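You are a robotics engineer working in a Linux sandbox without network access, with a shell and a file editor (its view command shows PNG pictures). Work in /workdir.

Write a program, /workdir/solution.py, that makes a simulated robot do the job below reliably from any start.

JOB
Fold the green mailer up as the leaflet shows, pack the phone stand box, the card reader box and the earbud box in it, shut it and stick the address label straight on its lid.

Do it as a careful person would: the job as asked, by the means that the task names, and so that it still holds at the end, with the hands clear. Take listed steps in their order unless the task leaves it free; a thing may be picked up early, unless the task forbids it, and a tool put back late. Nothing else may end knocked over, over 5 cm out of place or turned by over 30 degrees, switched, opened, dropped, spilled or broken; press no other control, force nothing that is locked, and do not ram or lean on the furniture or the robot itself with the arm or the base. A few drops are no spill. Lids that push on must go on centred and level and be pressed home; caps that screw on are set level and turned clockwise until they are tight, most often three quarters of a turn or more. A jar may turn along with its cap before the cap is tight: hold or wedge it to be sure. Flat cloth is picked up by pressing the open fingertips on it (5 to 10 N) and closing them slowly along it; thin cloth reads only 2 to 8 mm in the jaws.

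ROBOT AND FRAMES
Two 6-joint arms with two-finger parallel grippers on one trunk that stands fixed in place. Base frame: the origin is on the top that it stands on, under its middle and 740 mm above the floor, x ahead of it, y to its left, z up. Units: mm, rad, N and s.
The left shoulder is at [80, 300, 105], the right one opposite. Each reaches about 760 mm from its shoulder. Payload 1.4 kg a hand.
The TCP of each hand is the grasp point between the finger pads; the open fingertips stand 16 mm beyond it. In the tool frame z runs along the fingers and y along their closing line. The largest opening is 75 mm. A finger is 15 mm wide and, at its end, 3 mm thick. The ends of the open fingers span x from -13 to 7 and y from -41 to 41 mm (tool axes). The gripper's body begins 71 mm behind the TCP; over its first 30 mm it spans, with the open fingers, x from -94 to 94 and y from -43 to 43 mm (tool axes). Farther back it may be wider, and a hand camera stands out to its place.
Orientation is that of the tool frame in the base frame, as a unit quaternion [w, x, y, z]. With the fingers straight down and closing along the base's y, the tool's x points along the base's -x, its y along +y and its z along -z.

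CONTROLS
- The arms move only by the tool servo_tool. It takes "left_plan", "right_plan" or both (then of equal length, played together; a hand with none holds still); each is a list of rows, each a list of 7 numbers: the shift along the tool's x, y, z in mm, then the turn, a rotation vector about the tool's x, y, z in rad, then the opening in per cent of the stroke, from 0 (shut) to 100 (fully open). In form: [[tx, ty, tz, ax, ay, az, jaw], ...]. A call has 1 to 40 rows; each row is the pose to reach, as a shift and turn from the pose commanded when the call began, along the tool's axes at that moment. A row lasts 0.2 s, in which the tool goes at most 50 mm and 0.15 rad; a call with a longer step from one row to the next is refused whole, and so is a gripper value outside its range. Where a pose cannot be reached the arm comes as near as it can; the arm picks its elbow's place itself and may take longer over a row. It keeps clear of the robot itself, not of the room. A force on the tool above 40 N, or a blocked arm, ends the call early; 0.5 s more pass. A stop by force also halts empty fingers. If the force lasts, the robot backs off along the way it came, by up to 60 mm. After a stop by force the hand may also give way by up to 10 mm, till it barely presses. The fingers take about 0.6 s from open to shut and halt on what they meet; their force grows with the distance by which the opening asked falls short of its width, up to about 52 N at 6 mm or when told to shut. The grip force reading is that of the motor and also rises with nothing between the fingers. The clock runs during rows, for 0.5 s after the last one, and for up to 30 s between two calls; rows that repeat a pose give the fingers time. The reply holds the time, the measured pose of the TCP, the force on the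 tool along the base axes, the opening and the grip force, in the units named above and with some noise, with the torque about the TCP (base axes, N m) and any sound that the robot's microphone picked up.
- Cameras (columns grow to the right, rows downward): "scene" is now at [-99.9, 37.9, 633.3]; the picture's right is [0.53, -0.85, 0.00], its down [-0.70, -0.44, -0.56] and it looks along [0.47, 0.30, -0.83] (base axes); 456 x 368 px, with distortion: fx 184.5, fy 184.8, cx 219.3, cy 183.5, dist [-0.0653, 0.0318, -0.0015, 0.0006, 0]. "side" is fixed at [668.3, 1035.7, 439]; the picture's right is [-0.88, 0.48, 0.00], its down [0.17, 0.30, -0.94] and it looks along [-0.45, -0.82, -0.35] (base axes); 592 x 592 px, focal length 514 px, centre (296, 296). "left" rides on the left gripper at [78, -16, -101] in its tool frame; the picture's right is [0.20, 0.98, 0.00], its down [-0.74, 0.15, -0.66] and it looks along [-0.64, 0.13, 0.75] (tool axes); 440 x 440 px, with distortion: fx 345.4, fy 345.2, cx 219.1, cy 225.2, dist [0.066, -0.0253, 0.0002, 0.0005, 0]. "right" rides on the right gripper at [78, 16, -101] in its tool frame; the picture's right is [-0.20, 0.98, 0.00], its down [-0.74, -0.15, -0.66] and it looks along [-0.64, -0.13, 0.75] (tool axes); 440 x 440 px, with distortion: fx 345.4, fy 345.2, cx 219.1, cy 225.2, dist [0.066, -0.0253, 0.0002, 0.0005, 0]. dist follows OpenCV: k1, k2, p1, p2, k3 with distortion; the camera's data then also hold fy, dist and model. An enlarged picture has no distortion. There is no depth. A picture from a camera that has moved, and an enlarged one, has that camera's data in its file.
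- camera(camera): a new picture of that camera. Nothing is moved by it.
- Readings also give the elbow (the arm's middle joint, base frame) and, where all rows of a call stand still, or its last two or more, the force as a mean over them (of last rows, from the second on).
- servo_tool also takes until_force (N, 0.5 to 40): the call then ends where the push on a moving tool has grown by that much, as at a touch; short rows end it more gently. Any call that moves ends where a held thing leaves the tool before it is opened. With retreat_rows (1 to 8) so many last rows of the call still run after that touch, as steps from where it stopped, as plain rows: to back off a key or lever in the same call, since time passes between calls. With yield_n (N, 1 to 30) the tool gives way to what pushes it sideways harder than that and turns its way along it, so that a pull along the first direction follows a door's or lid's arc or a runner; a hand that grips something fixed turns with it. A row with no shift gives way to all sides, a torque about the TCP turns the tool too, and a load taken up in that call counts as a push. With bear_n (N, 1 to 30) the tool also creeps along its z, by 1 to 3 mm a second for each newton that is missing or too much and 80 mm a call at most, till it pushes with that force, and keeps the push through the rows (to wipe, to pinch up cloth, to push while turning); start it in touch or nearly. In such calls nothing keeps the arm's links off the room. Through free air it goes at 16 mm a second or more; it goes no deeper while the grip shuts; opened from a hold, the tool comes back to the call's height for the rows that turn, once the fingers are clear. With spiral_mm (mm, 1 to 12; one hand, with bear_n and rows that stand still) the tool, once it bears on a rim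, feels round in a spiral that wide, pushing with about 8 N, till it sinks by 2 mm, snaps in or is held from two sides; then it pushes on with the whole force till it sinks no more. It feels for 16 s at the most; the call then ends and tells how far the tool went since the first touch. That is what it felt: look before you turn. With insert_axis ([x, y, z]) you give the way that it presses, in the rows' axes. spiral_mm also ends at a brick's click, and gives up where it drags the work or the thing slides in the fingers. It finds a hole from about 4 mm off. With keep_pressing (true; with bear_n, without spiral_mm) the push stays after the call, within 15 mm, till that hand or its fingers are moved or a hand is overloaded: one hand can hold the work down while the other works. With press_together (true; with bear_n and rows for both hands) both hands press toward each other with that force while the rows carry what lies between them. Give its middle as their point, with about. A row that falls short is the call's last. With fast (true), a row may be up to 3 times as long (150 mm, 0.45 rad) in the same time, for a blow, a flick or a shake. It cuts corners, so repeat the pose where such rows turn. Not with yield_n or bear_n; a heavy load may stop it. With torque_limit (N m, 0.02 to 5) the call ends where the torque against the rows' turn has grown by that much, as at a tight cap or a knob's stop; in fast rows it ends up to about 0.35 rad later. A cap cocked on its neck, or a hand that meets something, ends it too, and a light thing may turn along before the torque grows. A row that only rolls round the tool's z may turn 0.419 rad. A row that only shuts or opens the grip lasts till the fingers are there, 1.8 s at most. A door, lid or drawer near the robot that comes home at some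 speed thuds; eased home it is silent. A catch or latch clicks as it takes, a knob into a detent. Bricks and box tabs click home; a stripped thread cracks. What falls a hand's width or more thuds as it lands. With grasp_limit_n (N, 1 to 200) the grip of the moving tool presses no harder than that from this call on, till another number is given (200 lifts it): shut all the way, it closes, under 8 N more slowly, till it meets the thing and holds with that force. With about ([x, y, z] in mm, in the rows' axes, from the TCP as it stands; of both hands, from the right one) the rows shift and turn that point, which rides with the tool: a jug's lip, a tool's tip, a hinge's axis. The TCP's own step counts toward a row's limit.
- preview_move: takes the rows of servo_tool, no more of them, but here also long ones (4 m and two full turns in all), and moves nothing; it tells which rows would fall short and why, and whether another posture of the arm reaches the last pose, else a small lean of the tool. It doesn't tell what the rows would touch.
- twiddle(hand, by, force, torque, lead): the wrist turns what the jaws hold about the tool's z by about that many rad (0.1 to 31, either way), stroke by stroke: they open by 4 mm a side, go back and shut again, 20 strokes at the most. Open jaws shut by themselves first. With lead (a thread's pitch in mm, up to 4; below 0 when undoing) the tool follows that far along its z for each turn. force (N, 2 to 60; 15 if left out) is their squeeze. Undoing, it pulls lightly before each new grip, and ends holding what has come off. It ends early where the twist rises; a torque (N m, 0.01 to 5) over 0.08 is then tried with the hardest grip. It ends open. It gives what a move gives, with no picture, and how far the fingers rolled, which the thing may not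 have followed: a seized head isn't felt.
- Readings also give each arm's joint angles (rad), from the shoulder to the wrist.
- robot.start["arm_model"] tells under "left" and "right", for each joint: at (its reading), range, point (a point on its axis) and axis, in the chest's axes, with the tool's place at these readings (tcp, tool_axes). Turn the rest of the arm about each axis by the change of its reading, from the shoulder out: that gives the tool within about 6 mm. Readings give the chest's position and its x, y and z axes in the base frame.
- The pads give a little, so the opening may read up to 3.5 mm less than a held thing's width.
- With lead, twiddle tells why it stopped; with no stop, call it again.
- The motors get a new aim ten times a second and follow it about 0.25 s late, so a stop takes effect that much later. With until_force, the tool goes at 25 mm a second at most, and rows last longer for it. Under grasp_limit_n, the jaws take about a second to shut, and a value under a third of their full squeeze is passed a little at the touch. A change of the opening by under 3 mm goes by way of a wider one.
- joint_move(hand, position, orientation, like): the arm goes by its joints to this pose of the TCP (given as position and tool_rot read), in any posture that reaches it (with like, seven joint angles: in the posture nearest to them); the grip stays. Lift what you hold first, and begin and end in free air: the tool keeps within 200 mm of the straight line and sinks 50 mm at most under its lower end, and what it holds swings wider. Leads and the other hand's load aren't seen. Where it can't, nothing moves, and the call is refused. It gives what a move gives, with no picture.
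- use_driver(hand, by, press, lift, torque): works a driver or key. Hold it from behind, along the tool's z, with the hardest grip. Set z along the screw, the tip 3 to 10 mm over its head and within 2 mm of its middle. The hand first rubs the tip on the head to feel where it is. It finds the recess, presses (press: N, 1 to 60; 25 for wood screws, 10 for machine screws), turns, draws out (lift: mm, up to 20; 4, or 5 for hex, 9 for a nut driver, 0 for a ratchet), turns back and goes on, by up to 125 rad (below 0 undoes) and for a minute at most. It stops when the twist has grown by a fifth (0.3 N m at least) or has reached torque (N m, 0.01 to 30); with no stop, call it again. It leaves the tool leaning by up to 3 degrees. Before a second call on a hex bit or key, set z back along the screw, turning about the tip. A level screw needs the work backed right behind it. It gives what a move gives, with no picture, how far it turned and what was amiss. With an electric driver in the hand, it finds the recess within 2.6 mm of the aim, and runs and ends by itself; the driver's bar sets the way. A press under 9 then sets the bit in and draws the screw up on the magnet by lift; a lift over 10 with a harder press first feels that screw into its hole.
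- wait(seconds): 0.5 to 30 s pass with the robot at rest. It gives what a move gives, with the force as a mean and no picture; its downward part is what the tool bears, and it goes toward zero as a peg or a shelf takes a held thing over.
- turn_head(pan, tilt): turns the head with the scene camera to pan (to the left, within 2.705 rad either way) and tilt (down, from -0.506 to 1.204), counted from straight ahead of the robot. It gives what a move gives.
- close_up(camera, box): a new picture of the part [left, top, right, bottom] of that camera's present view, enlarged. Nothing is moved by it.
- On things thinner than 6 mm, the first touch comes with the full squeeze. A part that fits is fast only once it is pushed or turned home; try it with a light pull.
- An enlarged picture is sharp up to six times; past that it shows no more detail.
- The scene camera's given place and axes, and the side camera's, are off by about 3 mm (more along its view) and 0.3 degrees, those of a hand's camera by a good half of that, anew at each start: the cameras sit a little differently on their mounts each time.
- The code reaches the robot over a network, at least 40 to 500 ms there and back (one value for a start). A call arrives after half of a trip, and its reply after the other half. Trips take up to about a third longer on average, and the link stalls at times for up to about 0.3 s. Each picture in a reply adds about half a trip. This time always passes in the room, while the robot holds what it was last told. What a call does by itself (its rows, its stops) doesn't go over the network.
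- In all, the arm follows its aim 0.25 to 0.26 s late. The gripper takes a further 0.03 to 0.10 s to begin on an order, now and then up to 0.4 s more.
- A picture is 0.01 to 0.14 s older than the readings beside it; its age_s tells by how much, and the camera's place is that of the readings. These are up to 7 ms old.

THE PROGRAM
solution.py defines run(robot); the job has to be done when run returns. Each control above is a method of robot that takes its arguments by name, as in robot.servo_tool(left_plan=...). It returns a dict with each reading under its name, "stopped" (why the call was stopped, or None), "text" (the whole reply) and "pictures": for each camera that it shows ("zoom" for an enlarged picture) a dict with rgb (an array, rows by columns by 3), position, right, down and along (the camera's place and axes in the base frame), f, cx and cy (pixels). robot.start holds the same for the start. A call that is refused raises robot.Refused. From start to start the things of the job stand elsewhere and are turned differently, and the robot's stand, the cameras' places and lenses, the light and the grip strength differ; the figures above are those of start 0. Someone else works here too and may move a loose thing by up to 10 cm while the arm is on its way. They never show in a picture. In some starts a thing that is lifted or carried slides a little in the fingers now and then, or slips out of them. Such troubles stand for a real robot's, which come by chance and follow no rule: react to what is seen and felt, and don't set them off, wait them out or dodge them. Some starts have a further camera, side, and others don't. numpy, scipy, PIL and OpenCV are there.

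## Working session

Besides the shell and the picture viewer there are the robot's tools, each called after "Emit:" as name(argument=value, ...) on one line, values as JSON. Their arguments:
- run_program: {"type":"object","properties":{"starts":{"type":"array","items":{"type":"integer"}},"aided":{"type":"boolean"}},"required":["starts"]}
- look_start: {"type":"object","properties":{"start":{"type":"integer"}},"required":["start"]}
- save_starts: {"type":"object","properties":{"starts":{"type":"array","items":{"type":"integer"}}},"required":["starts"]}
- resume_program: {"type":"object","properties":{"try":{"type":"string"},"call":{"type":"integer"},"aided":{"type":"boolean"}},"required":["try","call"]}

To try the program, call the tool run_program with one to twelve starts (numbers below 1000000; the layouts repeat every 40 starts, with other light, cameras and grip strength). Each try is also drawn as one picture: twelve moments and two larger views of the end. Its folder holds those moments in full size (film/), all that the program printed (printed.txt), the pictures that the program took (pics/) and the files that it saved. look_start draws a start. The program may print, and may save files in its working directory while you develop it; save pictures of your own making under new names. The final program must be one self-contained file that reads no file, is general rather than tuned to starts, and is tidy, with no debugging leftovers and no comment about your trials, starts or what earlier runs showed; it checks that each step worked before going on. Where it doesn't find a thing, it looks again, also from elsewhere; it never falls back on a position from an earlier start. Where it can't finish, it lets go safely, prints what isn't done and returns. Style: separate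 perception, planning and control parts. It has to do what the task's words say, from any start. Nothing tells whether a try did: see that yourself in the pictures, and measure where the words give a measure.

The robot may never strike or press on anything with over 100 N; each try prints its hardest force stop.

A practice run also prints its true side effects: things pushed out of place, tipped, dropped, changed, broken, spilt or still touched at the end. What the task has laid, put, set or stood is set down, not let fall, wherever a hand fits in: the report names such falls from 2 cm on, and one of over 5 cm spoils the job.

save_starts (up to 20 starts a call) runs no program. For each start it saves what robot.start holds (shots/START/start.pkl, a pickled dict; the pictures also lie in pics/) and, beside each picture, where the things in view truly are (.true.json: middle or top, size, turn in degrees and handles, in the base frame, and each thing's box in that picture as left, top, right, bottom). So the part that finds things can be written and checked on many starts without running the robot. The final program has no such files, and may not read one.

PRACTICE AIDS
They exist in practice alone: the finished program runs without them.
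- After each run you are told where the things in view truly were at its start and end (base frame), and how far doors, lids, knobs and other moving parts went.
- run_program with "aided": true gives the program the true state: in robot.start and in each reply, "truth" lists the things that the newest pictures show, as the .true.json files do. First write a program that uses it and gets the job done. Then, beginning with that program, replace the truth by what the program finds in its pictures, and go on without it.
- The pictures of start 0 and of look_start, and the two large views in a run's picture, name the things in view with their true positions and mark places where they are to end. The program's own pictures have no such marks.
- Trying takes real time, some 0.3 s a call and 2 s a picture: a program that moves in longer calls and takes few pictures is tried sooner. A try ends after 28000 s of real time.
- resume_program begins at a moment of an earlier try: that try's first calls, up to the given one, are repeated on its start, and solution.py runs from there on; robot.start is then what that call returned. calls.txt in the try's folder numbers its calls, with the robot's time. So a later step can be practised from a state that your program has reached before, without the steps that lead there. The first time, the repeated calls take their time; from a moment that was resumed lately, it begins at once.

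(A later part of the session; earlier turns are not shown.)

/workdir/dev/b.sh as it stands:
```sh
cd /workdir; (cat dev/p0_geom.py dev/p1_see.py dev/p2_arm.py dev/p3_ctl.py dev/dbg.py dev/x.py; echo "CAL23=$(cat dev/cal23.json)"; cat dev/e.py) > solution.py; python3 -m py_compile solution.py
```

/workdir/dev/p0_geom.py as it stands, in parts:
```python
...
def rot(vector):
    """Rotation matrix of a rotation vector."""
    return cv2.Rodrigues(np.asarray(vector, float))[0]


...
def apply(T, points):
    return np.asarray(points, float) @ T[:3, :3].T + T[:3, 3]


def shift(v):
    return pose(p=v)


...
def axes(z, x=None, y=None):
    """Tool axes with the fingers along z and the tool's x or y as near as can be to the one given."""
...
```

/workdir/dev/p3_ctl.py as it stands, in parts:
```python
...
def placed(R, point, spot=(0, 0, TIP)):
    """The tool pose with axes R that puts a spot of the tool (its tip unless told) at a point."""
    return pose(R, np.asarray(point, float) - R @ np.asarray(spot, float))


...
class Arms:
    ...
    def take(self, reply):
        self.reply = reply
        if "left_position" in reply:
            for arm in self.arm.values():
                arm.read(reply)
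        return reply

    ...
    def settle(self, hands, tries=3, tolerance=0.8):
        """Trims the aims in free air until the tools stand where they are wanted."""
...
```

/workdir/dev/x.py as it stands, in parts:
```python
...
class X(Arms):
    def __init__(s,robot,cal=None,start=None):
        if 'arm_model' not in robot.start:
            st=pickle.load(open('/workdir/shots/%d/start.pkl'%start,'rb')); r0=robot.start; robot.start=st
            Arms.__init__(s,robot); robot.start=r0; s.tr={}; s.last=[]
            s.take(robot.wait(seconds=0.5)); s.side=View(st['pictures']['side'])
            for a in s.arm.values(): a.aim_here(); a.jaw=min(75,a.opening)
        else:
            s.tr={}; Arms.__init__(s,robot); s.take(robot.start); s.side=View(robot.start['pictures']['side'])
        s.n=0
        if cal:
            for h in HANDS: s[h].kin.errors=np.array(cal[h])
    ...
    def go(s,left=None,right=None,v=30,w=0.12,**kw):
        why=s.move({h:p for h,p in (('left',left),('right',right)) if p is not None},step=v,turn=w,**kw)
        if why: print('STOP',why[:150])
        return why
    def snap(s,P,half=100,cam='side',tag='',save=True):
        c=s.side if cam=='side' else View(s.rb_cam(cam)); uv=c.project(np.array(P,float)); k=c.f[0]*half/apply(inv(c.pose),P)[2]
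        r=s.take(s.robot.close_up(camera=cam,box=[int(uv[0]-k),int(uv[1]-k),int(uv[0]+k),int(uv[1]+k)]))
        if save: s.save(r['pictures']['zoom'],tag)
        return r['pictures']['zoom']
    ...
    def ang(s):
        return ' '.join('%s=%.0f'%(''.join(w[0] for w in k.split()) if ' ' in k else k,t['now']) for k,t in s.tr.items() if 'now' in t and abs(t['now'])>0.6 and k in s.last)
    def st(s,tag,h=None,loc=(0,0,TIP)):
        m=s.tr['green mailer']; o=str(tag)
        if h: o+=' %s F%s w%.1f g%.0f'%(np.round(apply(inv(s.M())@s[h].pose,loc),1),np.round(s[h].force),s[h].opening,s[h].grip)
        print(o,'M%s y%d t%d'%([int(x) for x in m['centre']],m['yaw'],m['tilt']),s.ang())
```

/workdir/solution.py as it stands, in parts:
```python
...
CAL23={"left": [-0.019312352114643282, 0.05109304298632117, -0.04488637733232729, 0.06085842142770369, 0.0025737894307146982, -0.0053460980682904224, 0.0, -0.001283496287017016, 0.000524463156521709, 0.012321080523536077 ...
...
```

```bash
cd /workdir; cat dev/p0_geom.py dev/p2_arm.py dev/p3_ctl.py
```

```text
import cv2
import numpy as np
from scipy.spatial.transform import Rotation

HANDS = ("left", "right")
EX, EY, EZ = np.eye(3)


# ----------------------------------------------------------------------------
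# Geometry
# ----------------------------------------------------------------------------

def unit(v):
    v = np.asarray(v, float)
    return v / np.linalg.norm(v)


def rot(vector):
    """Rotation matrix of a rotation vector."""
    return cv2.Rodrigues(np.asarray(vector, float))[0]


def rotvec(R):
    return Rotation.from_matrix(R).as_rotvec()


def pose(R=np.eye(3), p=(0, 0, 0)):
    T = np.eye(4)
    T[:3, :3], T[:3, 3] = R, p
    return T


def inv(T):
    return pose(T[:3, :3].T, -T[:3, :3].T @ T[:3, 3])


def apply(T, points):
    return np.asarray(points, float) @ T[:3, :3].T + T[:3, 3]


def shift(v):
    return pose(p=v)


def turn_about(point, vector):
    """The motion that turns by a rotation vector about a point."""
    R = rot(vector)
    return pose(R, np.asarray(point, float) - R @ np.asarray(point, float))


def flat_pose(x, y, yaw, z=0.0):
    return pose(rot(EZ * yaw), (x, y, z))


def yaw_of(T):
    return float(np.arctan2(T[1, 0], T[0, 0]))


def wrap(angle, period=2 * np.pi):
    return (angle + period / 2) % period - period / 2


def blend(A, B, t):
    return pose(A[:3, :3] @ rot(rotvec(A[:3, :3].T @ B[:3, :3]) * t), A[:3, 3] * (1 - t) + B[:3, 3] * t)


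def gap(A, B):
    """Distance and angle between two poses."""
    return np.linalg.norm(A[:3, 3] - B[:3, 3]), np.linalg.norm(rotvec(A[:3, :3].T @ B[:3, :3]))


def axes(z, x=None, y=None):
    """Tool axes with the fingers along z and the tool's x or y as near as can be to the one given."""
    z = unit(z)
    if y is not None:
        x = unit(np.cross(y, z))
    y = unit(np.cross(z, x))
    return np.column_stack([np.cross(y, z), y, z])


def inside(polygon, xy):
    """Which of the points lie in the polygon."""
    a, b = polygon[:, None], np.roll(polygon, -1, 0)[:, None]
    x, y = xy[None, :, 0], xy[None, :, 1]
    spans = (a[..., 1] > y) != (b[..., 1] > y)
    rise = np.where(spans, b[..., 1] - a[..., 1], 1.0)
    return (spans & (x < a[..., 0] + (y - a[..., 1]) * (b[..., 0] - a[..., 0]) / rise)).sum(0) % 2 == 1


# ----------------------------------------------------------------------------
# The mailer's die cut. Its frame: x towards the front wall, z up, origin under
# the floor's middle. Names end in + or - for the side of y they lie on.
# ----------------------------------------------------------------------------

CARD = 3.0
HALF_X, HALF_Y = 61.5, 103.0


class Panel:
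    """A flat piece of the blank; the outline's closing edge is its crease."""

    def __init__(self, parent, pivot, axis, outline, creases=()):
        self.parent, self.axis = parent, np.array(axis, float)
        self.pivot = np.array([*pivot, CARD / 2])
        self.outline = np.array(outline, float)
        self.cuts = [(self.outline[i], self.outline[i + 1]) for i in range(len(outline) - 1) if i not in creases]


def die_cut():
    def both(half):
        return half + [(x, -y) for x, y in half[::-1]]

    def across(half):
        return half + [(-x, y) for x, y in half[::-1]]

    notch = [(126.5, 10), (122, 8.9), (118.5, 6), (116.5, 0), (118.5, -6), (122, -8.9), (126.5, -10)]
    corner = [(-285.5 - 22 * np.sin(a), 66 + 22 * np.cos(a)) for a in np.linspace(0, np.pi / 2, 5)]
    panels = {
        "floor": Panel(None, (0, 0), EZ, both([(-HALF_X, HALF_Y), (HALF_X, HALF_Y)]), creases=(0, 1, 2)),
        "front": Panel("floor", (HALF_X, 0), -EY, [(HALF_X, 100), (126.5, 100)] + notch + [(126.5, -100), (HALF_X, -100)], (0, 9)),
        "back": Panel("floor", (-HALF_X, 0), EY, both([(-HALF_X, 100), (-128, 100)]), creases=(0, 1, 2)),
        "lid": Panel("back", (-128, 0), EY, both([(-128, 92.5), (-248.5, 92.5)]), creases=(0, 1, 2)),
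        "tuck": Panel("lid", (-248.5, 0), EY, both([(-248.5, 88)] + corner)),
    }
    sides = {
        "front ear": ("front", 100, [(64.5, 100), (64.5, 155), (68, 158.5), (108, 158.5), (123, 133), (124, 100)], ()),
        "back ear": ("back", 100, [(-65, 100), (-65, 155), (-68.5, 158.5), (-110, 158.5), (-123.5, 134), (-125, 100)], ()),
        "outer": ("floor", HALF_Y, across([(63, HALF_Y), (63, 168)]), (1,)),
        "top": ("outer", 168, across([(60, 168), (60, 174.5)]), (0, 1, 2)),
        "inner": ("top", 174.5, across([(59.5, 174.5), (56.5, 240), (44, 240), (43, 243), (23, 243), (22, 240)]), (2, 3, 4, 6, 7, 8)),
        "wing": ("lid", 92.5, [(-131.5, 92.5), (-134, 104), (-143, 120), (-159, 136), (-181, 149), (-222.5, 149), (-241, 92.5)], ()),
    }
    for side, tag in ((1, "+"), (-1, "-")):
        for name, (parent, crease, outline, creases) in sides.items():
            parent += tag if parent in sides else ""
            panels[name + tag] = Panel(parent, (0, side * crease), side * EX, [(x, side * y) for x, y in outline], creases)
    for x in (-32.5, 32.5):
        for y in (-97.5, 97.5):
            slot = np.array([(x - 13, y - 2.25), (x + 13, y - 2.25), (x + 13, y + 2.25), (x - 13, y + 2.25)])
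            panels["floor"].cuts += [(slot[i], slot[i - 1]) for i in range(4)]
            SLOTS.append(slot)
    return panels


SLOTS = []
PANELS = die_cut()


def panel_poses(place, angles):
    """Each panel's pose, for the floor's pose and the creases' angles in degrees."""
    poses = {}
    for name, panel in PANELS.items():
        poses[name] = place if panel.parent is None else poses[panel.parent]
        if angles.get(name):
            poses[name] = poses[name] @ turn_about(panel.pivot, panel.axis * np.radians(angles[name]))
    return poses


# ----------------------------------------------------------------------------
# The arms' model
# ----------------------------------------------------------------------------

JOINTS = [0, 1, 3, 4, 5, 6]
TIP = 17.0
FULL = 75.0
# Sections of a finger, from its tip back: z, least x, thickness.
FINGER = np.array([(TIP, -5, 3), (-5, -24, 7), (-30, -46, 16), (-42, -61, 21), (-54, -94, 25), (-66, -94, 25)])


def finger_points(opening, side):
    """Corner points of one finger in the tool frame, section by section."""
    return np.array([[(x, side * (opening / 2 + t), z) for x in (back, 7) for t in (0, thick)] for z, back, thick in FINGER])


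class Kinematics:
    """The chain as the readings give it, and the errors by which the true arm departs from it."""

    # Spread of: joint offsets, sag per N m, play with the last turn, play with gravity, camera shift, camera turn.
    SPREAD = np.concatenate([[.025, .03, .03, .05, .03, .03], [1e-5, .002, .002, .012, .015, .01], [.002] * 6,
                             [1e-5, 1e-5, 1e-5, .005, .004, .006], [1.5] * 3, [.003] * 3])

    def __init__(self, model, chest):
        self.rest = np.array(model["at"])[JOINTS]
        self.low, self.high = np.array(model["range"])[JOINTS].T
        self.points = np.array(model["point"])[JOINTS] + chest
        self.axes = np.array([unit(model["axis"][j]) for j in JOINTS])
        self.tool = pose(Rotation.from_matrix(np.array(model["tool_axes"]).T).as_matrix(), np.array(model["tcp"]) + chest)
        self.errors = np.zeros(len(self.SPREAD))

    def chain(self, q):
        """The tool's pose, and each joint's place and axis."""
        R, t, places, turns = np.eye(3), np.zeros(3), np.empty((6, 3)), np.empty((6, 3))
        for j in range(6):
            places[j], turns[j] = R @ self.points[j] + t, R @ self.axes[j]
            R = R @ rot(self.axes[j] * (q[j] - self.rest[j]))
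            t = places[j] - R @ self.points[j]
        return pose(R, t) @ self.tool, places, turns

    def forward(self, q):
        return self.chain(q)[0]

    def gravity(self, q):
        """Rough torque of the arm's weight on each joint, N m."""
        T, places, turns = self.chain(q)
        masses = np.array([0, 1.2, 1.0, 0.45, 0.35, 0.7])
        centres = np.array([places[0], places[1:3].mean(0), places[2:4].mean(0), places[4], places[5], apply(T, (-38, 0, -90))])
        beyond = np.cumsum(masses[::-1])[::-1, None]
        lever = np.cumsum((centres * masses[:, None])[::-1], 0)[::-1] - beyond * places
        return 9.81e-3 * (turns[:, 1] * lever[:, 0] - turns[:, 0] * lever[:, 1])

    def departure(self, q, heading=0.0, errors=None, load=None):
        """True joint angles less the read ones; heading tells which way each joint last turned."""
        e = self.errors if errors is None else errors
        load = self.gravity(q) if load is None else load
        return e[:6] + e[6:12] * load + e[12:18] * heading + e[18:24] * np.tanh(load / 0.03)

    def true_pose(self, q, heading=0.0):
        return self.forward(q + self.departure(q, heading))

    def inverse(self, T, seed):
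        """Joint readings that put the true tool at T, and the miss in mm."""
        q = np.clip(seed, self.low, self.high)
        weights = np.array([1, 1, 1, 200, 200, 200.0])
        off = self.departure(q)
        for i in range(30):
            F, places, turns = self.chain(q + off)
            miss = np.concatenate([T[:3, 3] - F[:3, 3], cv2.Rodrigues(T[:3, :3] @ F[:3, :3].T)[0].ravel()]) * weights
            if i > 1 and np.linalg.norm(miss) < 0.1:
                break
            J = np.vstack([np.cross(turns, F[:3, 3] - places).T, turns.T]) * weights[:, None]
            step = np.linalg.solve(J.T @ J + 20 * np.eye(6), J.T @ miss)
            moved = np.clip(q + step * min(1.0, 0.5 / (np.abs(step).max() + 1e-9)), self.low, self.high)
            if i > 3 and np.abs(moved - q).max() < 2e-4:
                break
            q = moved
            if i < 8:
                off = self.departure(q)
        return q, float(np.linalg.norm(miss))

    def slack(self, q):
        """How far the nearest joint is from its end, rad."""
        return float(np.minimum(q - self.low, self.high - q).min())


# ----------------------------------------------------------------------------
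# Control
# ----------------------------------------------------------------------------

class Trouble(Exception):
    """A step did not work."""


def read_pose(reply, hand):
    w, x, y, z = reply[hand + "_tool_rot"]
    return pose(Rotation.from_quat([x, y, z, w]).as_matrix(), reply[hand + "_position"])


def placed(R, point, spot=(0, 0, TIP)):
    """The tool pose with axes R that puts a spot of the tool (its tip unless told) at a point."""
    return pose(R, np.asarray(point, float) - R @ np.asarray(spot, float))


class Arm:
    """What is known of one arm: its readings, and the aim that it was last given."""

    def __init__(self, hand, start):
        self.hand = hand
        self.kin = Kinematics(start["arm_model"][hand], np.array(start["chest position"]))
        self.heading = np.zeros(6)
        self.q = self.kin.rest.copy()
        self.read(start)
        self.aim_here()
        self.jaw = min(self.opening, FULL)
        self.mount = inv(self.read_pose) @ View(start["pictures"][hand]).pose

    def read(self, reply):
        q = np.array(reply[self.hand + "_joint angles"])[JOINTS]
        self.heading = np.clip(self.heading + (q - self.q) / 0.004, -1, 1)
        self.q, self.read_pose = q, read_pose(reply, self.hand)
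        self.opening = reply[self.hand + "_gripper_width"]
        self.grip = reply[self.hand + "_finger_force"]
        self.force = np.array(reply[self.hand + "_force"])

    def aim_here(self):
        self.q_aim, self.sent, self.trim = self.q.copy(), self.read_pose, np.zeros(6)

    @property
    def pose(self):
        """Where the tool truly is."""
        return self.kin.true_pose(self.q, self.heading)

    @property
    def aim(self):
        return self.kin.true_pose(self.q_aim)

    @property
    def tip(self):
        return apply(self.pose, (0, 0, TIP))


class Arms:
    """Moves both arms along paths of true tool poses."""

    def __init__(self, robot):
        self.robot = robot
        self.arm = {hand: Arm(hand, robot.start) for hand in HANDS}
        self.reply = robot.start

    def __getitem__(self, hand):
        return self.arm[hand]

    def take(self, reply):
        self.reply = reply
        if "left_position" in reply:
            for arm in self.arm.values():
                arm.read(reply)
        return reply

    def move(self, paths, step=30.0, turn=0.12, hold=0, **options):
        """Runs paths {hand: [pose | opening | (pose, opening), ...]} side by side, in straight pieces.

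        Returns None, or why the move ended early."""
        stations = {}
        for hand, path in paths.items():
            arm = self.arm[hand]
            stations[hand] = [(arm.aim, arm.jaw)]
            for item in path if isinstance(path, list) else [path]:
                T, jaw = stations[hand][-1]
                stations[hand].append(item if isinstance(item, tuple) else (T, item) if np.isscalar(item) else (item, jaw))
        legs = max(len(s) for s in stations.values())
        rows = {hand: [] for hand in paths}
        for i in range(1, legs):
            ends = {hand: (s[min(i, len(s)) - 1], s[min(i, len(s) - 1)]) for hand, s in stations.items()}
            gaps = [gap(a[0], b[0]) for a, b in ends.values()]
            count = max(1, *(int(np.ceil(max(d / step, a / turn) - 1e-3)) for d, a in gaps))
            for hand, (a, b) in ends.items():
                arm = self.arm[hand]
                for t in np.arange(1, count + 1) / count:
                    q, _ = arm.kin.inverse(blend(a[0], b[0], t), rows[hand][-1][0] if rows[hand] else arm.q_aim)
                    rows[hand].append((q, a[1] + (b[1] - a[1]) * t))
        return self.play({hand: r + r[-1:] * hold for hand, r in rows.items()}, **options)

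    def play(self, rows, **options):
        """Runs rows {hand: [(joint readings, opening), ...]} of equal length."""
        rows = self.within_limits(rows)
        for first in range(0, len(next(iter(rows.values()))), 40):
            plans, last = {}, {}
            for hand, all_rows in rows.items():
                arm, plans[hand + "_plan"] = self.arm[hand], []
                for q, jaw in all_rows[first:first + 40]:
                    T = arm.kin.forward(q + arm.trim)
                    D = inv(arm.sent) @ T
                    plans[hand + "_plan"].append([*map(float, D[:3, 3]), *map(float, rotvec(D[:3, :3])),
                                                  float(np.clip(100 * jaw / FULL, 0, 100))])
                    last[hand] = q, T, jaw
            reply = self.take(self.robot.servo_tool(**plans, **options))
            short = [line for line in reply["text"].splitlines() if "out of reach" in line or "short by" in line]
            for hand in rows:
                arm = self.arm[hand]
                arm.q_aim, arm.sent, arm.jaw = last[hand]
                if reply["stopped"] or any(line.startswith(hand) for line in short):
                    arm.aim_here()
            if reply["stopped"] or short:
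                return reply["stopped"] or short[0]
        return None

    def within_limits(self, rows):
        """The same rows, with more put in wherever a step would be too long."""
        before = {hand: (self.arm[hand].q_aim, self.arm[hand].jaw) for hand in rows}
        done = {hand: [] for hand in rows}
        for row in zip(*rows.values()):
            gaps = [gap(self.arm[hand].kin.forward(before[hand][0]), self.arm[hand].kin.forward(q)) for hand, (q, _) in zip(rows, row)]
            count = max(1, *(int(np.ceil(max(d / 42, a / 0.125))) for d, a in gaps))
            for hand, (q, jaw) in zip(rows, row):
                q0, jaw0 = before[hand]
                done[hand] += [(q0 + (q - q0) * t, jaw0 + (jaw - jaw0) * t) for t in np.arange(1, count + 1) / count]
                before[hand] = q, jaw
        return done

    def glide(self, goals, jaws=None):
        """Moves in free air with the joints turning evenly, to readings {hand: q}."""
        rows = {hand: [(q, (jaws or {}).get(hand, self.arm[hand].jaw))] for hand, q in goals.items()}
        return self.play(rows)

    def settle(self, hands, tries=3, tolerance=0.8):
        """Trims the aims in free air until the tools stand where they are wanted."""
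        for _ in range(tries):
            off = [hand for hand in hands if np.linalg.norm(self.arm[hand].tip - apply(self.arm[hand].aim, (0, 0, TIP))) > tolerance]
            if not off:
                break
            for hand in off:
                arm = self.arm[hand]
                arm.trim = np.clip(arm.trim + 0.7 * (arm.q_aim - arm.q), -0.03, 0.03)
            self.play({hand: [(self.arm[hand].q_aim, self.arm[hand].jaw)] * 2 for hand in off})
```

```bash
cd /workdir; sed -i "s/if 'arm_model' not in robot.start:/if 'left' not in (robot.start.get('pictures') or {}):/" dev/x.py; sh dev/b.sh; cat dev/p1_see.py dev/dbg.py; cat dev/m.sh
```

```text
# ----------------------------------------------------------------------------
# Perception
# ----------------------------------------------------------------------------

class View:
    """A picture with its camera."""

    def __init__(self, picture, correction=np.eye(4)):
        self.rgb = picture["rgb"]
        R = np.column_stack([picture[k] for k in ("right", "down", "along")])
        self.pose = correction @ pose(Rotation.from_matrix(R).as_matrix(), picture["position"])
        self.f = np.array([picture["f"], picture.get("fy", picture["f"])])
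        self.centre = np.array([picture["cx"], picture["cy"]]) - 0.5
        self.dist = np.array(picture.get("dist", [0.0] * 5), float)
        self.size = np.array(self.rgb.shape[1::-1])
        self._green = None
        self.blocked = np.zeros(self.rgb.shape[:2], np.uint8)

    def block(self, points, camera=None, margin=0):
        """Marks what lies behind the convex body with these corners as not to be trusted."""
        uv = self.project(points.reshape(-1, 3), camera)
        hull = cv2.convexHull(np.clip(uv[uv[:, 0] > -1e4], -3000, 3000).astype(np.int32)) if (uv[:, 0] > -1e4).any() else None
        if hull is not None:
            cv2.fillConvexPoly(self.blocked, hull, 1)
            cv2.polylines(self.blocked, [hull], True, 1, 1 + 2 * margin)

    def block_own_hand(self, mount, opening):
        """The same for the gripper that carries this camera at `mount` in its tool frame."""
        for side in (1, -1):
            finger = finger_points(opening, side)
            for i in range(len(finger) - 1):
                self.block(finger[i:i + 2], mount, int(self.f[0] / 45))
        self.block(np.array([(x, y, z) for x in (-80, 10) for y in (-70, 70) for z in (-70, -90)]), mount, 4)

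    @property
    def green(self):
        """How green each pixel is; about 0 for wood, grey and white, 0.2 for the card."""
        if self._green is None:
            r, g, b = cv2.split(cv2.GaussianBlur(self.rgb.astype(np.float32), (0, 0), 0.8))
            self._green = np.clip(np.minimum(g - r, 2.2 * (g - b)) / (r + g + b + 20), -0.02, 0.3)
        return self._green

    def project(self, points, camera=None):
        """Pixels of points; far outside the picture for those behind the camera."""
        q = apply(inv(self.pose if camera is None else camera), points)
        depth = np.maximum(q[..., 2], 1.0)
        x, y = q[..., 0] / depth, q[..., 1] / depth
        k1, k2, p1, p2, _ = self.dist
        r = np.minimum(x * x + y * y, 2.5)
        gain = 1 + k1 * r + k2 * r * r
        uv = np.stack([x * gain + 2 * p1 * x * y + p2 * (r + 2 * x * x),
                       y * gain + p1 * (r + 2 * y * y) + 2 * p2 * x * y], -1) * self.f + self.centre
        return np.where(q[..., 2:] > 1, uv, -1e4)

    def shows(self, uv, margin=2):
        return ((uv >= margin) & (uv < self.size - 1 - margin)).all(-1)

    def sample(self, image, uv):
        uv = uv.astype(np.float32)
        return cv2.remap(image, uv[..., 0], uv[..., 1], cv2.INTER_LINEAR, borderMode=cv2.BORDER_REPLICATE)


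def cut_samples(step=5.0):
    """Points along the blank's cut edges: panel names, flat places, outward normals."""
    names, places, normals = [], [], []
    for name, panel in PANELS.items():
        for a, b in panel.cuts:
            n = max(1, int(np.linalg.norm(b - a) / step))
            normal = unit([a[1] - b[1], b[0] - a[0]])
            probe = ((a + b) / 2 + normal * 0.5)[None]
            if inside(panel.outline, probe)[0] and not any(inside(slot, probe)[0] for slot in SLOTS):
                normal = -normal
            for t in (np.arange(n) + 0.5) / n:
                names.append(name)
                places.append([*(a + (b - a) * t), 0])
                normals.append([*normal, 0])
    return np.array(names), np.array(places), np.array(normals)


CUT_PANEL, CUT_PLACE, CUT_NORMAL = cut_samples()


def hidden_by_card(poses, eye, points, owners):
    """Which points are hidden from the eye by a panel other than their own."""
    hidden = np.zeros(len(points), bool)
    for name, T in poses.items():
        back = inv(T)
        e, p = apply(back, eye) - EZ * CARD / 2, apply(back, points) - EZ * CARD / 2
        crossing = np.flatnonzero((e[2] * p[:, 2] < 0) & (np.abs(p[:, 2]) > 0.5) & (owners != name))
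        if len(crossing):
            t = (e[2] / (e[2] - p[crossing, 2]))[:, None]
            hidden[crossing] |= inside(PANELS[name].outline, (e + t * (p[crossing] - e))[:, :2])
    return hidden


def place_samples(poses, names, flat):
    points = np.empty_like(flat)
    for name in set(names):
        mine = names == name
        points[mine] = apply(poses[name], flat[mine])
    return points


def match_edges(view, camera, poses, reach):
    """Pairs the visible cut edges with green-to-other steps up to `reach` mm away in the picture.

    Gives the panel names, flat places, found pixels, pixel normals and mm per pixel of the matches,
    and the panel names of all the samples that were looked for."""
    eye, flat = camera[:3, 3], CUT_PLACE.copy()
    facing = np.empty(len(flat))
    for name, T in poses.items():
        mine = CUT_PANEL == name
        to_eye = apply(inv(T), eye) - flat[mine] - EZ * CARD / 2
        facing[mine] = to_eye[:, 2] / np.linalg.norm(to_eye, axis=1)
    flat[:, 2] = np.where(facing > 0, CARD, 0.0)
    points = place_samples(poses, CUT_PANEL, flat)
    uv = view.project(points, camera)
    keep = view.shows(uv, 4) & (np.abs(facing) > 0.12)
    keep[keep] = view.blocked[tuple(uv[keep, ::-1].astype(int).T)] == 0
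    keep[keep] = ~hidden_by_card(poses, eye, points[keep], CUT_PANEL[keep])
    names, flat, uv, points = CUT_PANEL[keep], flat[keep], uv[keep], points[keep]
    if not len(names):
        return names, flat, uv, uv, np.zeros(0), names
    along = view.project(place_samples(poses, names, flat + np.cross(CUT_NORMAL[keep], EZ)), camera) - uv
    outward = view.project(place_samples(poses, names, flat + CUT_NORMAL[keep]), camera) - uv
    normal = along[:, ::-1] * [1, -1] / np.linalg.norm(along, axis=1)[:, None]
    normal *= np.sign((normal * outward).sum(1))[:, None]
    scale = np.linalg.norm(points - eye, axis=1) / view.f[0]
    span = np.maximum(reach / scale, 3.0)
    steps = np.arange(-np.ceil(span.max()) - 3, np.ceil(span.max()) + 4)
    line = uv[:, None] + steps[None, :, None] * normal[:, None]
    green = view.sample(view.green, line)
    drop = green[:, :-2] - green[:, 2:]
    drop[(green[:, :-2] < 0.06) | ~view.shows(line[:, 1:-1], 1) | (view.sample(view.blocked, line[:, 1:-1]) > 0)] = 0
    offsets = steps[1:-1]
    score = drop * np.clip(1.3 - (offsets / span[:, None]) ** 2, 0, 1) * (np.abs(offsets) <= span[:, None])
    rows, best = np.arange(len(names)), np.clip(score.argmax(1), 1, len(offsets) - 2)
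    a, b, c = (drop[rows, best + k] for k in (-1, 0, 1))
    offset = offsets[best] + np.clip(0.5 * (c - a) / np.maximum(2 * b - a - c, 1e-6), -1, 1)
    ok = score[rows, best] > 0.03
    return names[ok], flat[ok], (uv + offset[:, None] * normal)[ok], normal[ok], scale[ok], names


def fit_edges(views, model, sigma, reaches=(14, 9, 6, 4, 2.5, 2)):
    """Robust fit of a few numbers x, of spread sigma about zero, to the cut edges in the views.

    model(x) gives the views' cameras and the panels' poses. Returns x, its covariance, and for each
    panel how many edge samples were (met, looked for)."""
    sigma = np.asarray(sigma, float)
    x = np.zeros(len(sigma))
    for reach in reaches:
        cameras, poses = model(x)
        matches = [match_edges(view, camera, poses, reach) for view, camera in zip(views, cameras)]

        def misses(x):
            cameras, poses = model(x)
            return np.concatenate([
                ((view.project(place_samples(poses, names, flat), camera) - uv) * normal).sum(1) * scale
                for view, camera, (names, flat, uv, normal, scale, _) in zip(views, cameras, matches)])

        start = misses(x)
        J = np.column_stack([(misses(x + d) - start) / 0.01 for d in np.diag(sigma) * 0.01])
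        step = np.zeros(len(x))
        for width in (reach, reach / 2, reach / 4, reach / 4):
            weight = 1 / (1 + ((start + J @ step) / width) ** 2) ** 2 / 4
            H = J.T @ (J * weight[:, None]) + np.eye(len(x))
            step = -np.linalg.solve(H, J.T @ (weight * start) + x / sigma)
        x = x + step * sigma
    met = np.concatenate([m[0] for m in matches])[np.abs(start + J @ step) < 1.0]
    sought = np.concatenate([m[5] for m in matches])
    return x, np.linalg.inv(H) * np.outer(sigma, sigma), {n: ((met == n).sum(), (sought == n).sum()) for n in PANELS}
import pickle, json, glob, time
np.set_printoptions(precision=2, suppress=True, linewidth=200)
def draw(view,camera,poses,k=1):
    im=(255*(view.rgb[:,:,::-1]/255.)**0.7).astype(np.uint8).copy()
    if k!=1: im=cv2.resize(im,None,fx=k,fy=k,interpolation=cv2.INTER_CUBIC)
    for n,T in poses.items():
        z=CARD if apply(inv(T),camera[:3,3])[2]>1.5 else 0
        for a,b in PANELS[n].cuts:
            P=np.linspace([*a,z],[*b,z],max(2,int(np.linalg.norm(a-b)/2))); P=apply(T,P)
            hid=hidden_by_card(poses,camera[:3,3],P,np.array([n]*len(P)))
            for (u,v),hd in zip((view.project(P,camera)+0.5)*k-0.5,hid):
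                if not hd and 0<=u<im.shape[1]-1 and 0<=v<im.shape[0]-1: im[int(round(v)),int(round(u))]=(0,0,255)
    return im
def true_place(truth):
    T={t['name'].replace('green mailer ',''):t for t in truth}; m=T['green mailer']
    ref={'front wall':(HALF_X,0),'back wall':(-HALF_X,0),'left outer wall':(0,-HALF_Y),'right outer wall':(0,HALF_Y)}
    A=[(0,0)];B=[m['centre'][:2]]
    for k,v in ref.items():
        if k in T: A.append(v);B.append(T[k]['pivot'][:2])
    y0=np.radians(m['yaw']-90); A=np.array(A,float);B=np.array(B,float)
    if len(A)>2:
        a=A-A.mean(0);b=B-B.mean(0); y=np.arctan2((a[:,0]*b[:,1]-a[:,1]*b[:,0]).sum(),(a*b).sum()); y0+=np.clip(wrap(y-y0),-.009,.009)
    R=rot(EZ*y0); t=B.mean(0)-R[:2,:2]@A.mean(0); return pose(R,[*t,0])
def montage(ims,cols,f='/workdir/m.png'):
    H=max(i.shape[0] for i in ims); W=max(i.shape[1] for i in ims)
    out=np.zeros((H*((len(ims)+cols-1)//cols),W*min(cols,len(ims)),3),np.uint8)
    for i,im in enumerate(ims): out[i//cols*H:i//cols*H+im.shape[0],i%cols*W:i%cols*W+im.shape[1]]=im
    cv2.imwrite(f,out)
# m.sh cols size glob  (newest run)
R=$(ls -d /workdir/runs/* | tail -1); python3 /workdir/dev/mont.py $1 $2 $R/${3:-s[0-9]*.png}
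```

Emit:
resume_program(try="014_start23", call=19, aided=true)

```text
start 23: the program ran to its end; ended at 272 s after 40 calls; force stops 0; side effects: order is still touched; order front is still touched; picture: runs/016_start23/film.png
truly, at the start (base frame, mm): green mailer middle [259.0, 95.0, 2.0], turned 86.0 degrees; phone stand box middle [284.0, -264.0, 9.0], turned 64.0 degrees; green mailer inside top [255.0, 95.0, 3.0], turned 86.0 degrees; card reader box middle [3.0, -109.0, 9.0], turned 95.0 degrees; earbud box middle [328.0, -152.0, 10.0], turned -24.0 degrees; address label middle [266.0, 519.0, 75.0], turned 106.0 degrees; green mailer right front ear middle [360.0, 216.0, 2.0], turned to -0.0 degrees (shut 90.0, open 0.0); green mailer right inner wall middle [272.0, 301.0, 2.0], turned to 0.0 degrees (shut 90.0, open 0.0); green mailer right wall top middle [270.0, 266.0, 2.0], turned to 0.0 degrees (shut 90.0, open 0.0); green mailer right outer wall middle [268.0, 230.0, 2.0], turned to 0.0 degrees (shut 90.0, open 0.0); green mailer front wall middle [352.0, 89.0, 2.0], turned to 0.0 degrees (shut 90.0, open 0.0); green mailer right back ear middle [175.0, 228.0, 2.0], turned to 0.0 degrees (shut 90.0, open 0.0); green mailer left inner wall middle [246.0, -112.0, 2.0], turned to 0.0 degrees (shut 90.0, open 0.0); label feeder middle [230.0, 509.0, 38.0], turned 106.0 degrees; green mailer left front ear middle [343.0, -38.0, 2.0], turned to -0.0 degrees (shut 90.0, open 0.0); green mailer left wall top middle [248.0, -77.0, 2.0], turned to 0.0 degrees (shut 90.0, open 0.0)
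truly, at the end (base frame, mm): green mailer middle [244.0, 107.0, 2.0], turned 89.0 degrees; phone stand box middle [284.0, -264.0, 9.0], turned 64.0 degrees; green mailer inside top [240.0, 107.0, 3.0], turned 89.0 degrees; card reader box middle [3.0, -109.0, 9.0], turned 95.0 degrees; earbud box middle [328.0, -152.0, 10.0], turned -24.0 degrees; address label middle [266.0, 519.0, 75.0], turned 106.0 degrees; green mailer front wall middle [338.0, 106.0, 4.0], turned to 4.8 degrees (shut 90.0, open 0.0); green mailer left outer wall middle [243.0, -29.0, 2.0], turned to 0.0 degrees (shut 90.0, open 0.0); green mailer left back ear middle [150.0, -19.0, 2.0], turned to 0.0 degrees (shut 90.0, open 0.0); green mailer back wall middle [150.0, 108.0, 2.0], turned to -0.0 degrees (shut 90.0, open 0.0); green mailer right front ear middle [339.0, 233.0, 4.0], turned to -0.0 degrees (shut 90.0, open 0.0); green mailer left wall top middle [242.0, -65.0, 2.0], turned to -0.0 degrees (shut 90.0, open 0.0); green mailer left front ear middle [335.0, -22.0, 4.0], turned to -0.0 degrees (shut 90.0, open 0.0); green mailer left inner wall middle [242.0, -100.0, 2.0], turned to 0.0 degrees (shut 90.0, open 0.0); green mailer right outer wall middle [246.0, 243.0, 2.0], turned to 0.0 degrees (shut 90.0, open 0.0); green mailer left lid wing middle [56.0, -7.0, 2.0], turned to 0.0 degrees (shut 90.0, open 0.0)
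truly, parts that move: green mailer right front ear turns from 90 (shut) to 0 (open) degrees: -0 at the start, -0 to -0 on the way, -0 at the end; green mailer right inner wall turns from 90 (shut) to 0 (open) degrees: 0 at the start, 0 to 0 on the way, -0 at the end; green mailer right wall top turns from 90 (shut) to 0 (open) degrees: 0 at the start, 0 to 0 on the way, -0 at the end; green mailer right outer wall turns from 90 (shut) to 0 (open) degrees: 0 at the start, 0 to 0.2 on the way, 0 at the end; green mailer front wall turns from 90 (shut) to 0 (open) degrees: 0 at the start, 0 to 47.8 on the way, 4.8 at the end; green mailer right back ear turns from 90 (shut) to 0 (open) degrees: 0 at the start, 0 to 0 on the way, 0 at the end; green mailer left inner wall turns from 90 (shut) to 0 (open) degrees: 0 at the start, 0 to 0 on the way, 0 at the end; green mailer left front ear turns from 90 (shut) to 0 (open) degrees: -0 at the start, -0 to -0 on the way, -0 at the end
sq [53.6 51.1  0.6] F[-1.  0.  9.] w62.0 g7 M[256, 95, 2] y86 t0 fw=7
10 [122.1  50.9  10.5] F[ 3. -3. 15.] w62.0 g7 M[256, 95, 2] y86 t0 fw=18
20 [119.7  51.5  22.4] F[-0. -3. 16.] w62.0 g7 M[256, 95, 2] y86 t0 fw=28
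30 [114.3  52.3  32.6] F[-4. -2. 18.] w62.0 g6 M[256, 95, 2] y86 t0 fw=38
40 [107.3  51.6  43.3] F[-5. -2. 17.] w61.9 g6 M[258, 95, 2] y85 t0 fw=48
rel M[258, 95, 2] y85 t0 fw=18
10s M[258, 95, 2] y85 t0 fw=18
50 [116.3  40.   25.9] F[ 8. -0. -1.] w0.2 g0 M[249, 105, 2] y87 t1 fw=32
  rel M[248, 105, 2] y87 t0 fw=16
  20s M[248, 105, 2] y87 t0 fw=16
70 [113.9  38.5  35.5] F[ 9.  1. -0.] w0.2 g0 M[245, 106, 3] y89 t1 fw=36 bw=1
  rel M[245, 106, 2] y89 t0 fw=14
  20s M[245, 106, 2] y89 t0 fw=14
90 [87.6 37.2 43.2] F[ 6. -3.  1.] w0.2 g0 M[244, 106, 2] y89 t0 fw=20
  rel M[244, 106, 2] y89 t0 fw=6
  20s M[244, 106, 2] y89 t0 fw=5
110 [68.4 37.6 52.2] F[ 6. -1.  0.] w0.2 g0 M[244, 106, 2] y89 t0 fw=13
  rel M[244, 106, 2] y89 t0 fw=6
  20s M[244, 107, 2] y89 t0 fw=5
130 [46.8 39.6 45.6] F[ 5. -1.  1.] w0.2 g0 M[244, 107, 2] y89 t0 fw=13
  rel M[244, 107, 2] y89 t0 fw=5
  20s M[244, 107, 2] y89 t0 fw=5
150 [32.3 40.9 32.8] F[ 4. -1.  1.] w0.2 g0 M[244, 107, 2] y89 t0 fw=12
  rel M[244, 107, 2] y89 t0 fw=6
  20s M[244, 107, 2] y89 t0 fw=4
170 [23.1 40.8 15.6] F[ 5. -1. -0.] w0.2 g0 M[244, 107, 2] y89 t0 fw=12
  rel M[244, 107, 2] y89 t0 fw=6
  20s M[244, 107, 2] y89 t0 fw=5
```

View /workdir/runs/016_start23/film.png

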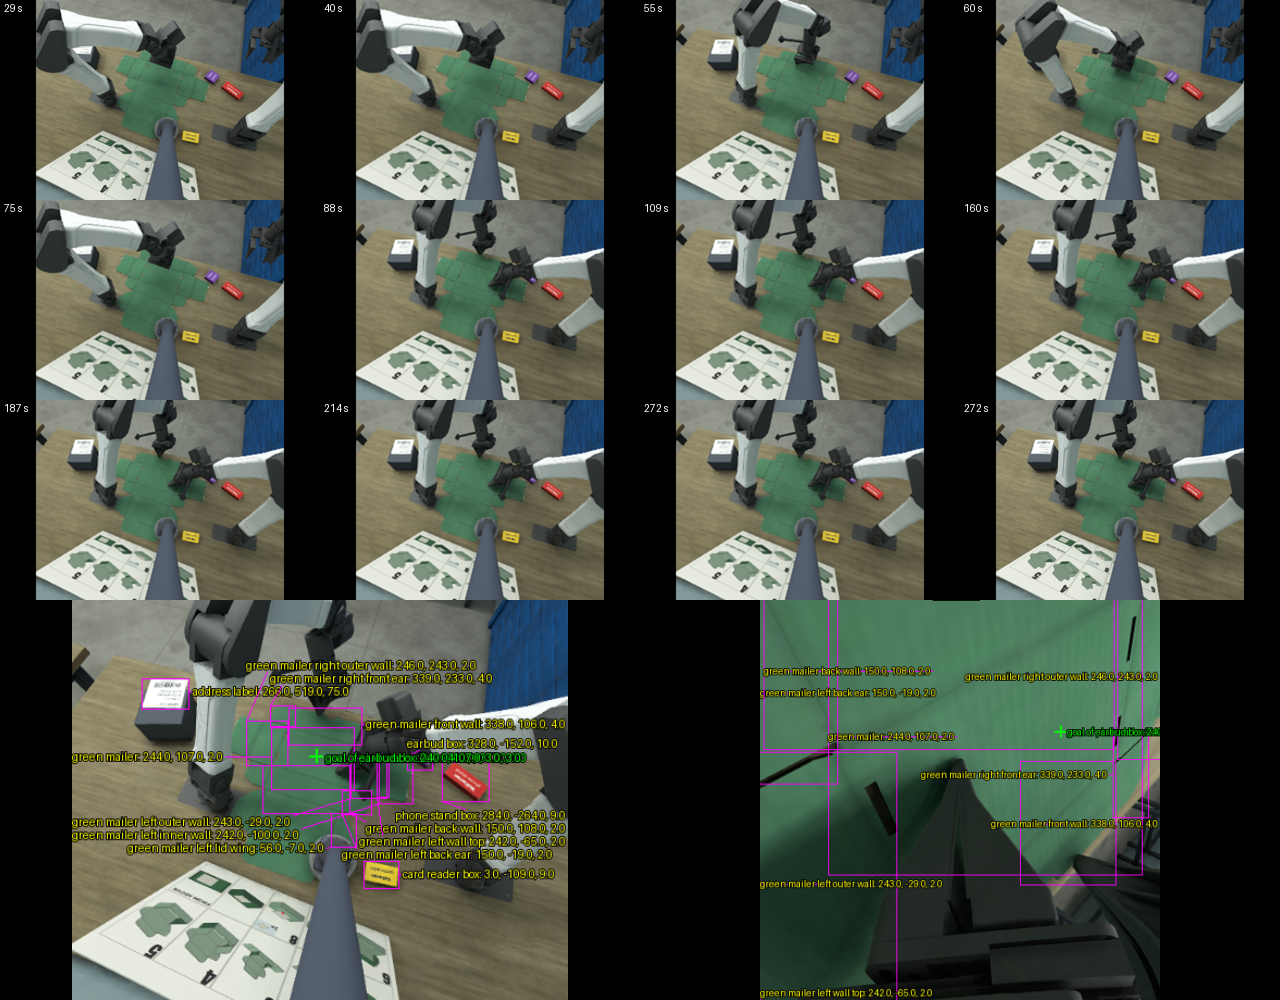

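```bash
cd /workdir; cat > dev/e.py <<'EOF'
def run(robot):
    c=X(robot,CAL23,23); c.snap([350,90,0],60,save=False); M=c.M(); Xa,Ya,Za=M[:3,:3].T
    p=lambda *a: apply(M,a)
    R=axes(-Za-0.04*Xa,y=Xa); lo=(0,39,17); li=(0,-39,17)
    T=placed(R,p(53,50,20),li); c.go(left=(T,75),hold=2); c.settle(['left'])
    c.go(left=placed(R,p(53,50,-3),li),v=6,hold=1)
    c.go(left=0,hold=5,grasp_limit_n=7); c.st('sq','left',li)
    for a in [20,40,55]:
        Ra=rot(-Ya*np.radians(a))@R
        c.go(left=placed(Ra,p(55,50,-3),(0,-c['left'].opening/2-1.5,17)),w=0.04); c.st(a,'left',(0,c['left'].opening/2,17))
    c.go(left=75,hold=2); c.go(left=placed(Ra,p(40,50,80),li)); c.st('rel')
    M=c.M()
    R=axes(-Za-0.1*Ya,x=-Xa); e=(7,0,17)
    c.go(left=[(placed(R,p(100,50,90),e),0),placed(R,p(140,50,90),e)])
    Rr=axes([0.0,0.7,-1],x=[-1,0,0])
    c.go(right=(placed(Rr,p(-30,-50,40)),0)); c.go(right=placed(Rr,p(-30,-50,8)),hold=2); c.go(right=placed(Rr,p(-30,-50,-4)),v=4); c.st('held','right'); M=c.M()
    def at(a):
        a=np.radians(a)
        if a<np.pi/2: return placed(R,p(61.5+61*np.cos(a),50,max(6,min(65*np.sin(a)-12,45))),e)
        return placed(R,p(61.5+45*np.cos(a)+1.5*np.sin(a),50,1.5+45*np.sin(a)-1.5*np.cos(a)),e)
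    for amax,hold in [(70,0),(90,0),(90,15),(110,0),(130,0),(150,0),(175,0),(175,15)]:
        a0=c.tr['front wall']['now']; M=c.M()
        T0=shift(Xa*14)@at(a0); c.go(left=[shift(Za*50)@T0,T0])
        pts=[at(a) for a in np.linspace(a0,amax,9)]
        c.go(left=pts,v=8,hold=2)
        if hold: c.take(robot.wait(seconds=hold))
        c.st(amax,'left')
        back=[at(a) for a in np.linspace(amax,max(a0-5,min(amax,80)),6)]
        c.go(left=back+[shift(Xa*60)@back[-1]],v=15); c.st('  rel'); c.take(robot.wait(seconds=15)); c.st('  15s')
    c.snap(p(60,0,30),140)
EOF
sh dev/b.sh
```

```text
(no output)
```

Emit:
resume_program(try="014_start23", call=19, aided=true)

```text
start 23: the program ran to its end; ended at 305 s after 52 calls; force stops 0; side effects: order is still touched; picture: runs/017_start23/film.png
truly, at the start (base frame, mm): green mailer middle [259.0, 95.0, 2.0], turned 86.0 degrees; phone stand box middle [284.0, -264.0, 9.0], turned 64.0 degrees; green mailer inside top [255.0, 95.0, 3.0], turned 86.0 degrees; card reader box middle [3.0, -109.0, 9.0], turned 95.0 degrees; earbud box middle [328.0, -152.0, 10.0], turned -24.0 degrees; address label middle [266.0, 519.0, 75.0], turned 106.0 degrees; green mailer right front ear middle [360.0, 216.0, 2.0], turned to -0.0 degrees (shut 90.0, open 0.0); green mailer right inner wall middle [272.0, 301.0, 2.0], turned to 0.0 degrees (shut 90.0, open 0.0); green mailer right wall top middle [270.0, 266.0, 2.0], turned to 0.0 degrees (shut 90.0, open 0.0); green mailer right outer wall middle [268.0, 230.0, 2.0], turned to 0.0 degrees (shut 90.0, open 0.0); green mailer front wall middle [352.0, 89.0, 2.0], turned to 0.0 degrees (shut 90.0, open 0.0); green mailer right back ear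 middle [175.0, 228.0, 2.0], turned to 0.0 degrees (shut 90.0, open 0.0); green mailer left inner wall middle [246.0, -112.0, 2.0], turned to 0.0 degrees (shut 90.0, open 0.0); label feeder middle [230.0, 509.0, 38.0], turned 106.0 degrees; green mailer left front ear middle [343.0, -38.0, 2.0], turned to -0.0 degrees (shut 90.0, open 0.0); green mailer left wall top middle [248.0, -77.0, 2.0], turned to 0.0 degrees (shut 90.0, open 0.0)
truly, at the end (base frame, mm): green mailer middle [252.0, 105.0, 2.0], turned 88.0 degrees; phone stand box middle [284.0, -264.0, 9.0], turned 64.0 degrees; green mailer inside top [248.0, 105.0, 3.0], turned 88.0 degrees; card reader box middle [3.0, -109.0, 9.0], turned 95.0 degrees; earbud box middle [328.0, -152.0, 10.0], turned -24.0 degrees; address label middle [266.0, 519.0, 75.0], turned 106.0 degrees; green mailer left outer wall middle [247.0, -31.0, 2.0], turned to 0.0 degrees (shut 90.0, open 0.0); green mailer front wall middle [345.0, 102.0, 7.0], turned to 10.7 degrees (shut 90.0, open 0.0); green mailer back wall middle [158.0, 108.0, 2.0], turned to 0.0 degrees (shut 90.0, open 0.0); green mailer left back ear middle [154.0, -19.0, 2.0], turned to 0.0 degrees (shut 90.0, open 0.0); green mailer right front ear middle [348.0, 229.0, 7.0], turned to -0.0 degrees (shut 90.0, open 0.0); green mailer left wall top middle [245.0, -67.0, 2.0], turned to -0.0 degrees (shut 90.0, open 0.0); green mailer left front ear middle [339.0, -26.0, 7.0], turned to -0.0 degrees (shut 90.0, open 0.0); green mailer left inner wall middle [244.0, -102.0, 2.0], turned to -0.0 degrees (shut 90.0, open 0.0); green mailer left lid wing middle [60.0, -4.0, 2.0], turned to 0.0 degrees (shut 90.0, open 0.0); green mailer lid middle [65.0, 112.0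, 2.0], turned to -0.0 degrees (shut 90.0, open 0.0)
truly, parts that move: green mailer right front ear turns from 90 (shut) to 0 (open) degrees: -0 at the start, -0 to -0 on the way, -0 at the end; green mailer right inner wall turns from 90 (shut) to 0 (open) degrees: 0 at the start, 0 to 0 on the way, -0 at the end; green mailer right wall top turns from 90 (shut) to 0 (open) degrees: 0 at the start, 0 to 0 on the way, -0 at the end; green mailer right outer wall turns from 90 (shut) to 0 (open) degrees: 0 at the start, 0 to 0.2 on the way, 0 at the end; green mailer front wall turns from 90 (shut) to 0 (open) degrees: 0 at the start, 0 to 26.9 on the way, 10.7 at the end; green mailer right back ear turns from 90 (shut) to 0 (open) degrees: 0 at the start, 0 to 0 on the way, 0 at the end; green mailer left inner wall turns from 90 (shut) to 0 (open) degrees: 0 at the start, 0 to 0 on the way, -0 at the end; green mailer left front ear turns from 90 (shut) to 0 (open) degrees: -0 at the start, -0 to -0 on the way, -0 at the end
sq [53.1 51.9  0.5] F[ 2. -3. 10.] w62.7 g7 M[256, 95, 2] y86 t0 fw=7
20 [119.5  51.9  21.8] F[ 1. -3. 16.] w62.3 g6 M[256, 95, 2] y86 t0 fw=27
STOP stopped in row 6 (left hand): the held thing left the tool; the commanded pose is now the measured one
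40 [110.1  51.9  30.8] F[-4.  3. -1.] w51.7 g0 M[259, 95, 2] y86 t0 fw=7
55 [64.5 51.3 14.1] F[ 1. -1.  1.] w0.0 g0 M[260, 95, 2] y86 t0 fw=7
rel M[257, 95, 2] y86 t0 fw=7
held [-29.7 -53.3   2.1] F[ 0. -5.  9.] w0.1 g41 M[256, 101, 2] y86 t0 fw=7
70 [89.5 51.1 41.7] F[ 6. -2.  0.] w0.0 g11 M[255, 102, 2] y86 t0 fw=11
  rel M[255, 102, 2] y86 t0 fw=11
  15s M[255, 102, 2] y86 t0 fw=11
90 [69.2 52.  44.8] F[ 6. -1. -0.] w0.0 g11 M[254, 102, 2] y86 t0 fw=11
  rel M[254, 102, 2] y86 t0 fw=11
  15s M[254, 103, 2] y86 t0 fw=11
90 [68.5 50.8 44.2] F[ 2. -1. -0.] w0.0 g11 M[254, 103, 2] y87 t0 fw=11
  rel M[254, 103, 2] y87 t0 fw=11
  15s M[254, 103, 2] y87 t0 fw=11
110 [51.9 52.3 43.1] F[ 5. -2.  1.] w0.0 g11 M[253, 103, 2] y87 t0 fw=11
  rel M[253, 103, 2] y87 t0 fw=11
  15s M[253, 104, 2] y87 t0 fw=11
130 [37.9 52.5 36.1] F[ 5. -1. -0.] w0.0 g10 M[253, 104, 2] y87 t0 fw=11
  rel M[253, 104, 2] y87 t0 fw=11
  15s M[253, 104, 2] y87 t0 fw=11
150 [27.  52.8 24.5] F[ 5. -2.  2.] w0.0 g10 M[253, 104, 2] y87 t0 fw=11
  rel M[253, 104, 2] y87 t0 fw=11
  15s M[253, 104, 2] y87 t0 fw=11
175 [21.7 52.2  7.2] F[2. 0. 1.] w0.0 g11 M[252, 104, 2] y88 t0 fw=11
  rel M[252, 105, 2] y88 t0 fw=11
  15s M[252, 105, 2] y88 t0 fw=11
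175 [21.1 51.7  6.4] F[ 1. -0.  0.] w0.0 g10 M[252, 105, 2] y88 t0 fw=11
  rel M[252, 105, 2] y88 t0 fw=11
  15s M[252, 105, 2] y88 t0 fw=11
```

```bash
cd /workdir; sed -i 's/^TIP = 17.0/TIP = 16.0/' dev/p2_arm.py; cat > dev/e.py <<'EOF'
def run(robot):
    c=X(robot,CAL23,23); c.snap([350,90,0],60,save=False); M=c.M(); Xa,Ya,Za=M[:3,:3].T
    p=lambda *a: apply(M,a)
    R=axes(-Za-0.2*Xa-0.1*Ya,x=-Xa); e=(7,0,16)
    c.go(left=[(placed(R,p(100,50,90),e),0),placed(R,p(140,50,60),e)])
    Rr=axes([0.0,0.5,-1],x=[-1,0,0])
    c.go(right=(placed(Rr,p(-30,-50,40)),0)); c.go(right=placed(Rr,p(-30,-50,8)),hold=2); c.go(right=placed(Rr,p(-30,-50,-3)),v=4); c.st('held','right'); M=c.M()
    def at(a,a0=0):
        ov=min(65*np.sin(np.radians(a0))+2,20); a=np.radians(a)
        if a<1.4: return placed(R,p(61.5+63*np.cos(a)-0.2*ov,50,min(65*np.sin(a)-ov,45)),e)
        return placed(R,p(61.5+45*np.cos(a)+1.5*np.sin(a),50,1.5+45*np.sin(a)-1.5*np.cos(a)),e)
    for amax,hold in [(45,0),(70,0),(90,0),(90,15),(110,0),(130,0),(150,0),(175,0),(175,15)]:
        a0=c.tr['front wall']['now']; M=c.M()
        T0=shift(Xa*10)@at(a0,a0); c.go(left=[shift(Za*40)@T0,T0],hold=2)
        c.go(left=at(a0,a0),v=4,hold=1)
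        if amax<60: c.st('in','left',e)
        pts=[at(a,a0) for a in np.linspace(a0,amax,9)]
        c.go(left=pts,v=8,hold=2)
        if hold: c.take(robot.wait(seconds=hold))
        c.st(amax,'left',e)
        if c.tr['front wall']['now']<amax-25: break
        back=[at(a,a0) for a in np.linspace(amax,min(amax,75),4)]
        c.go(left=back+[shift(Xa*70-Za*15)@back[-1]],v=15); c.st('  rel'); c.take(robot.wait(seconds=10)); print('  10s',c.ang())
    c.snap(p(60,0,30),140)
EOF
sh dev/b.sh
```

```text
(no output)
```

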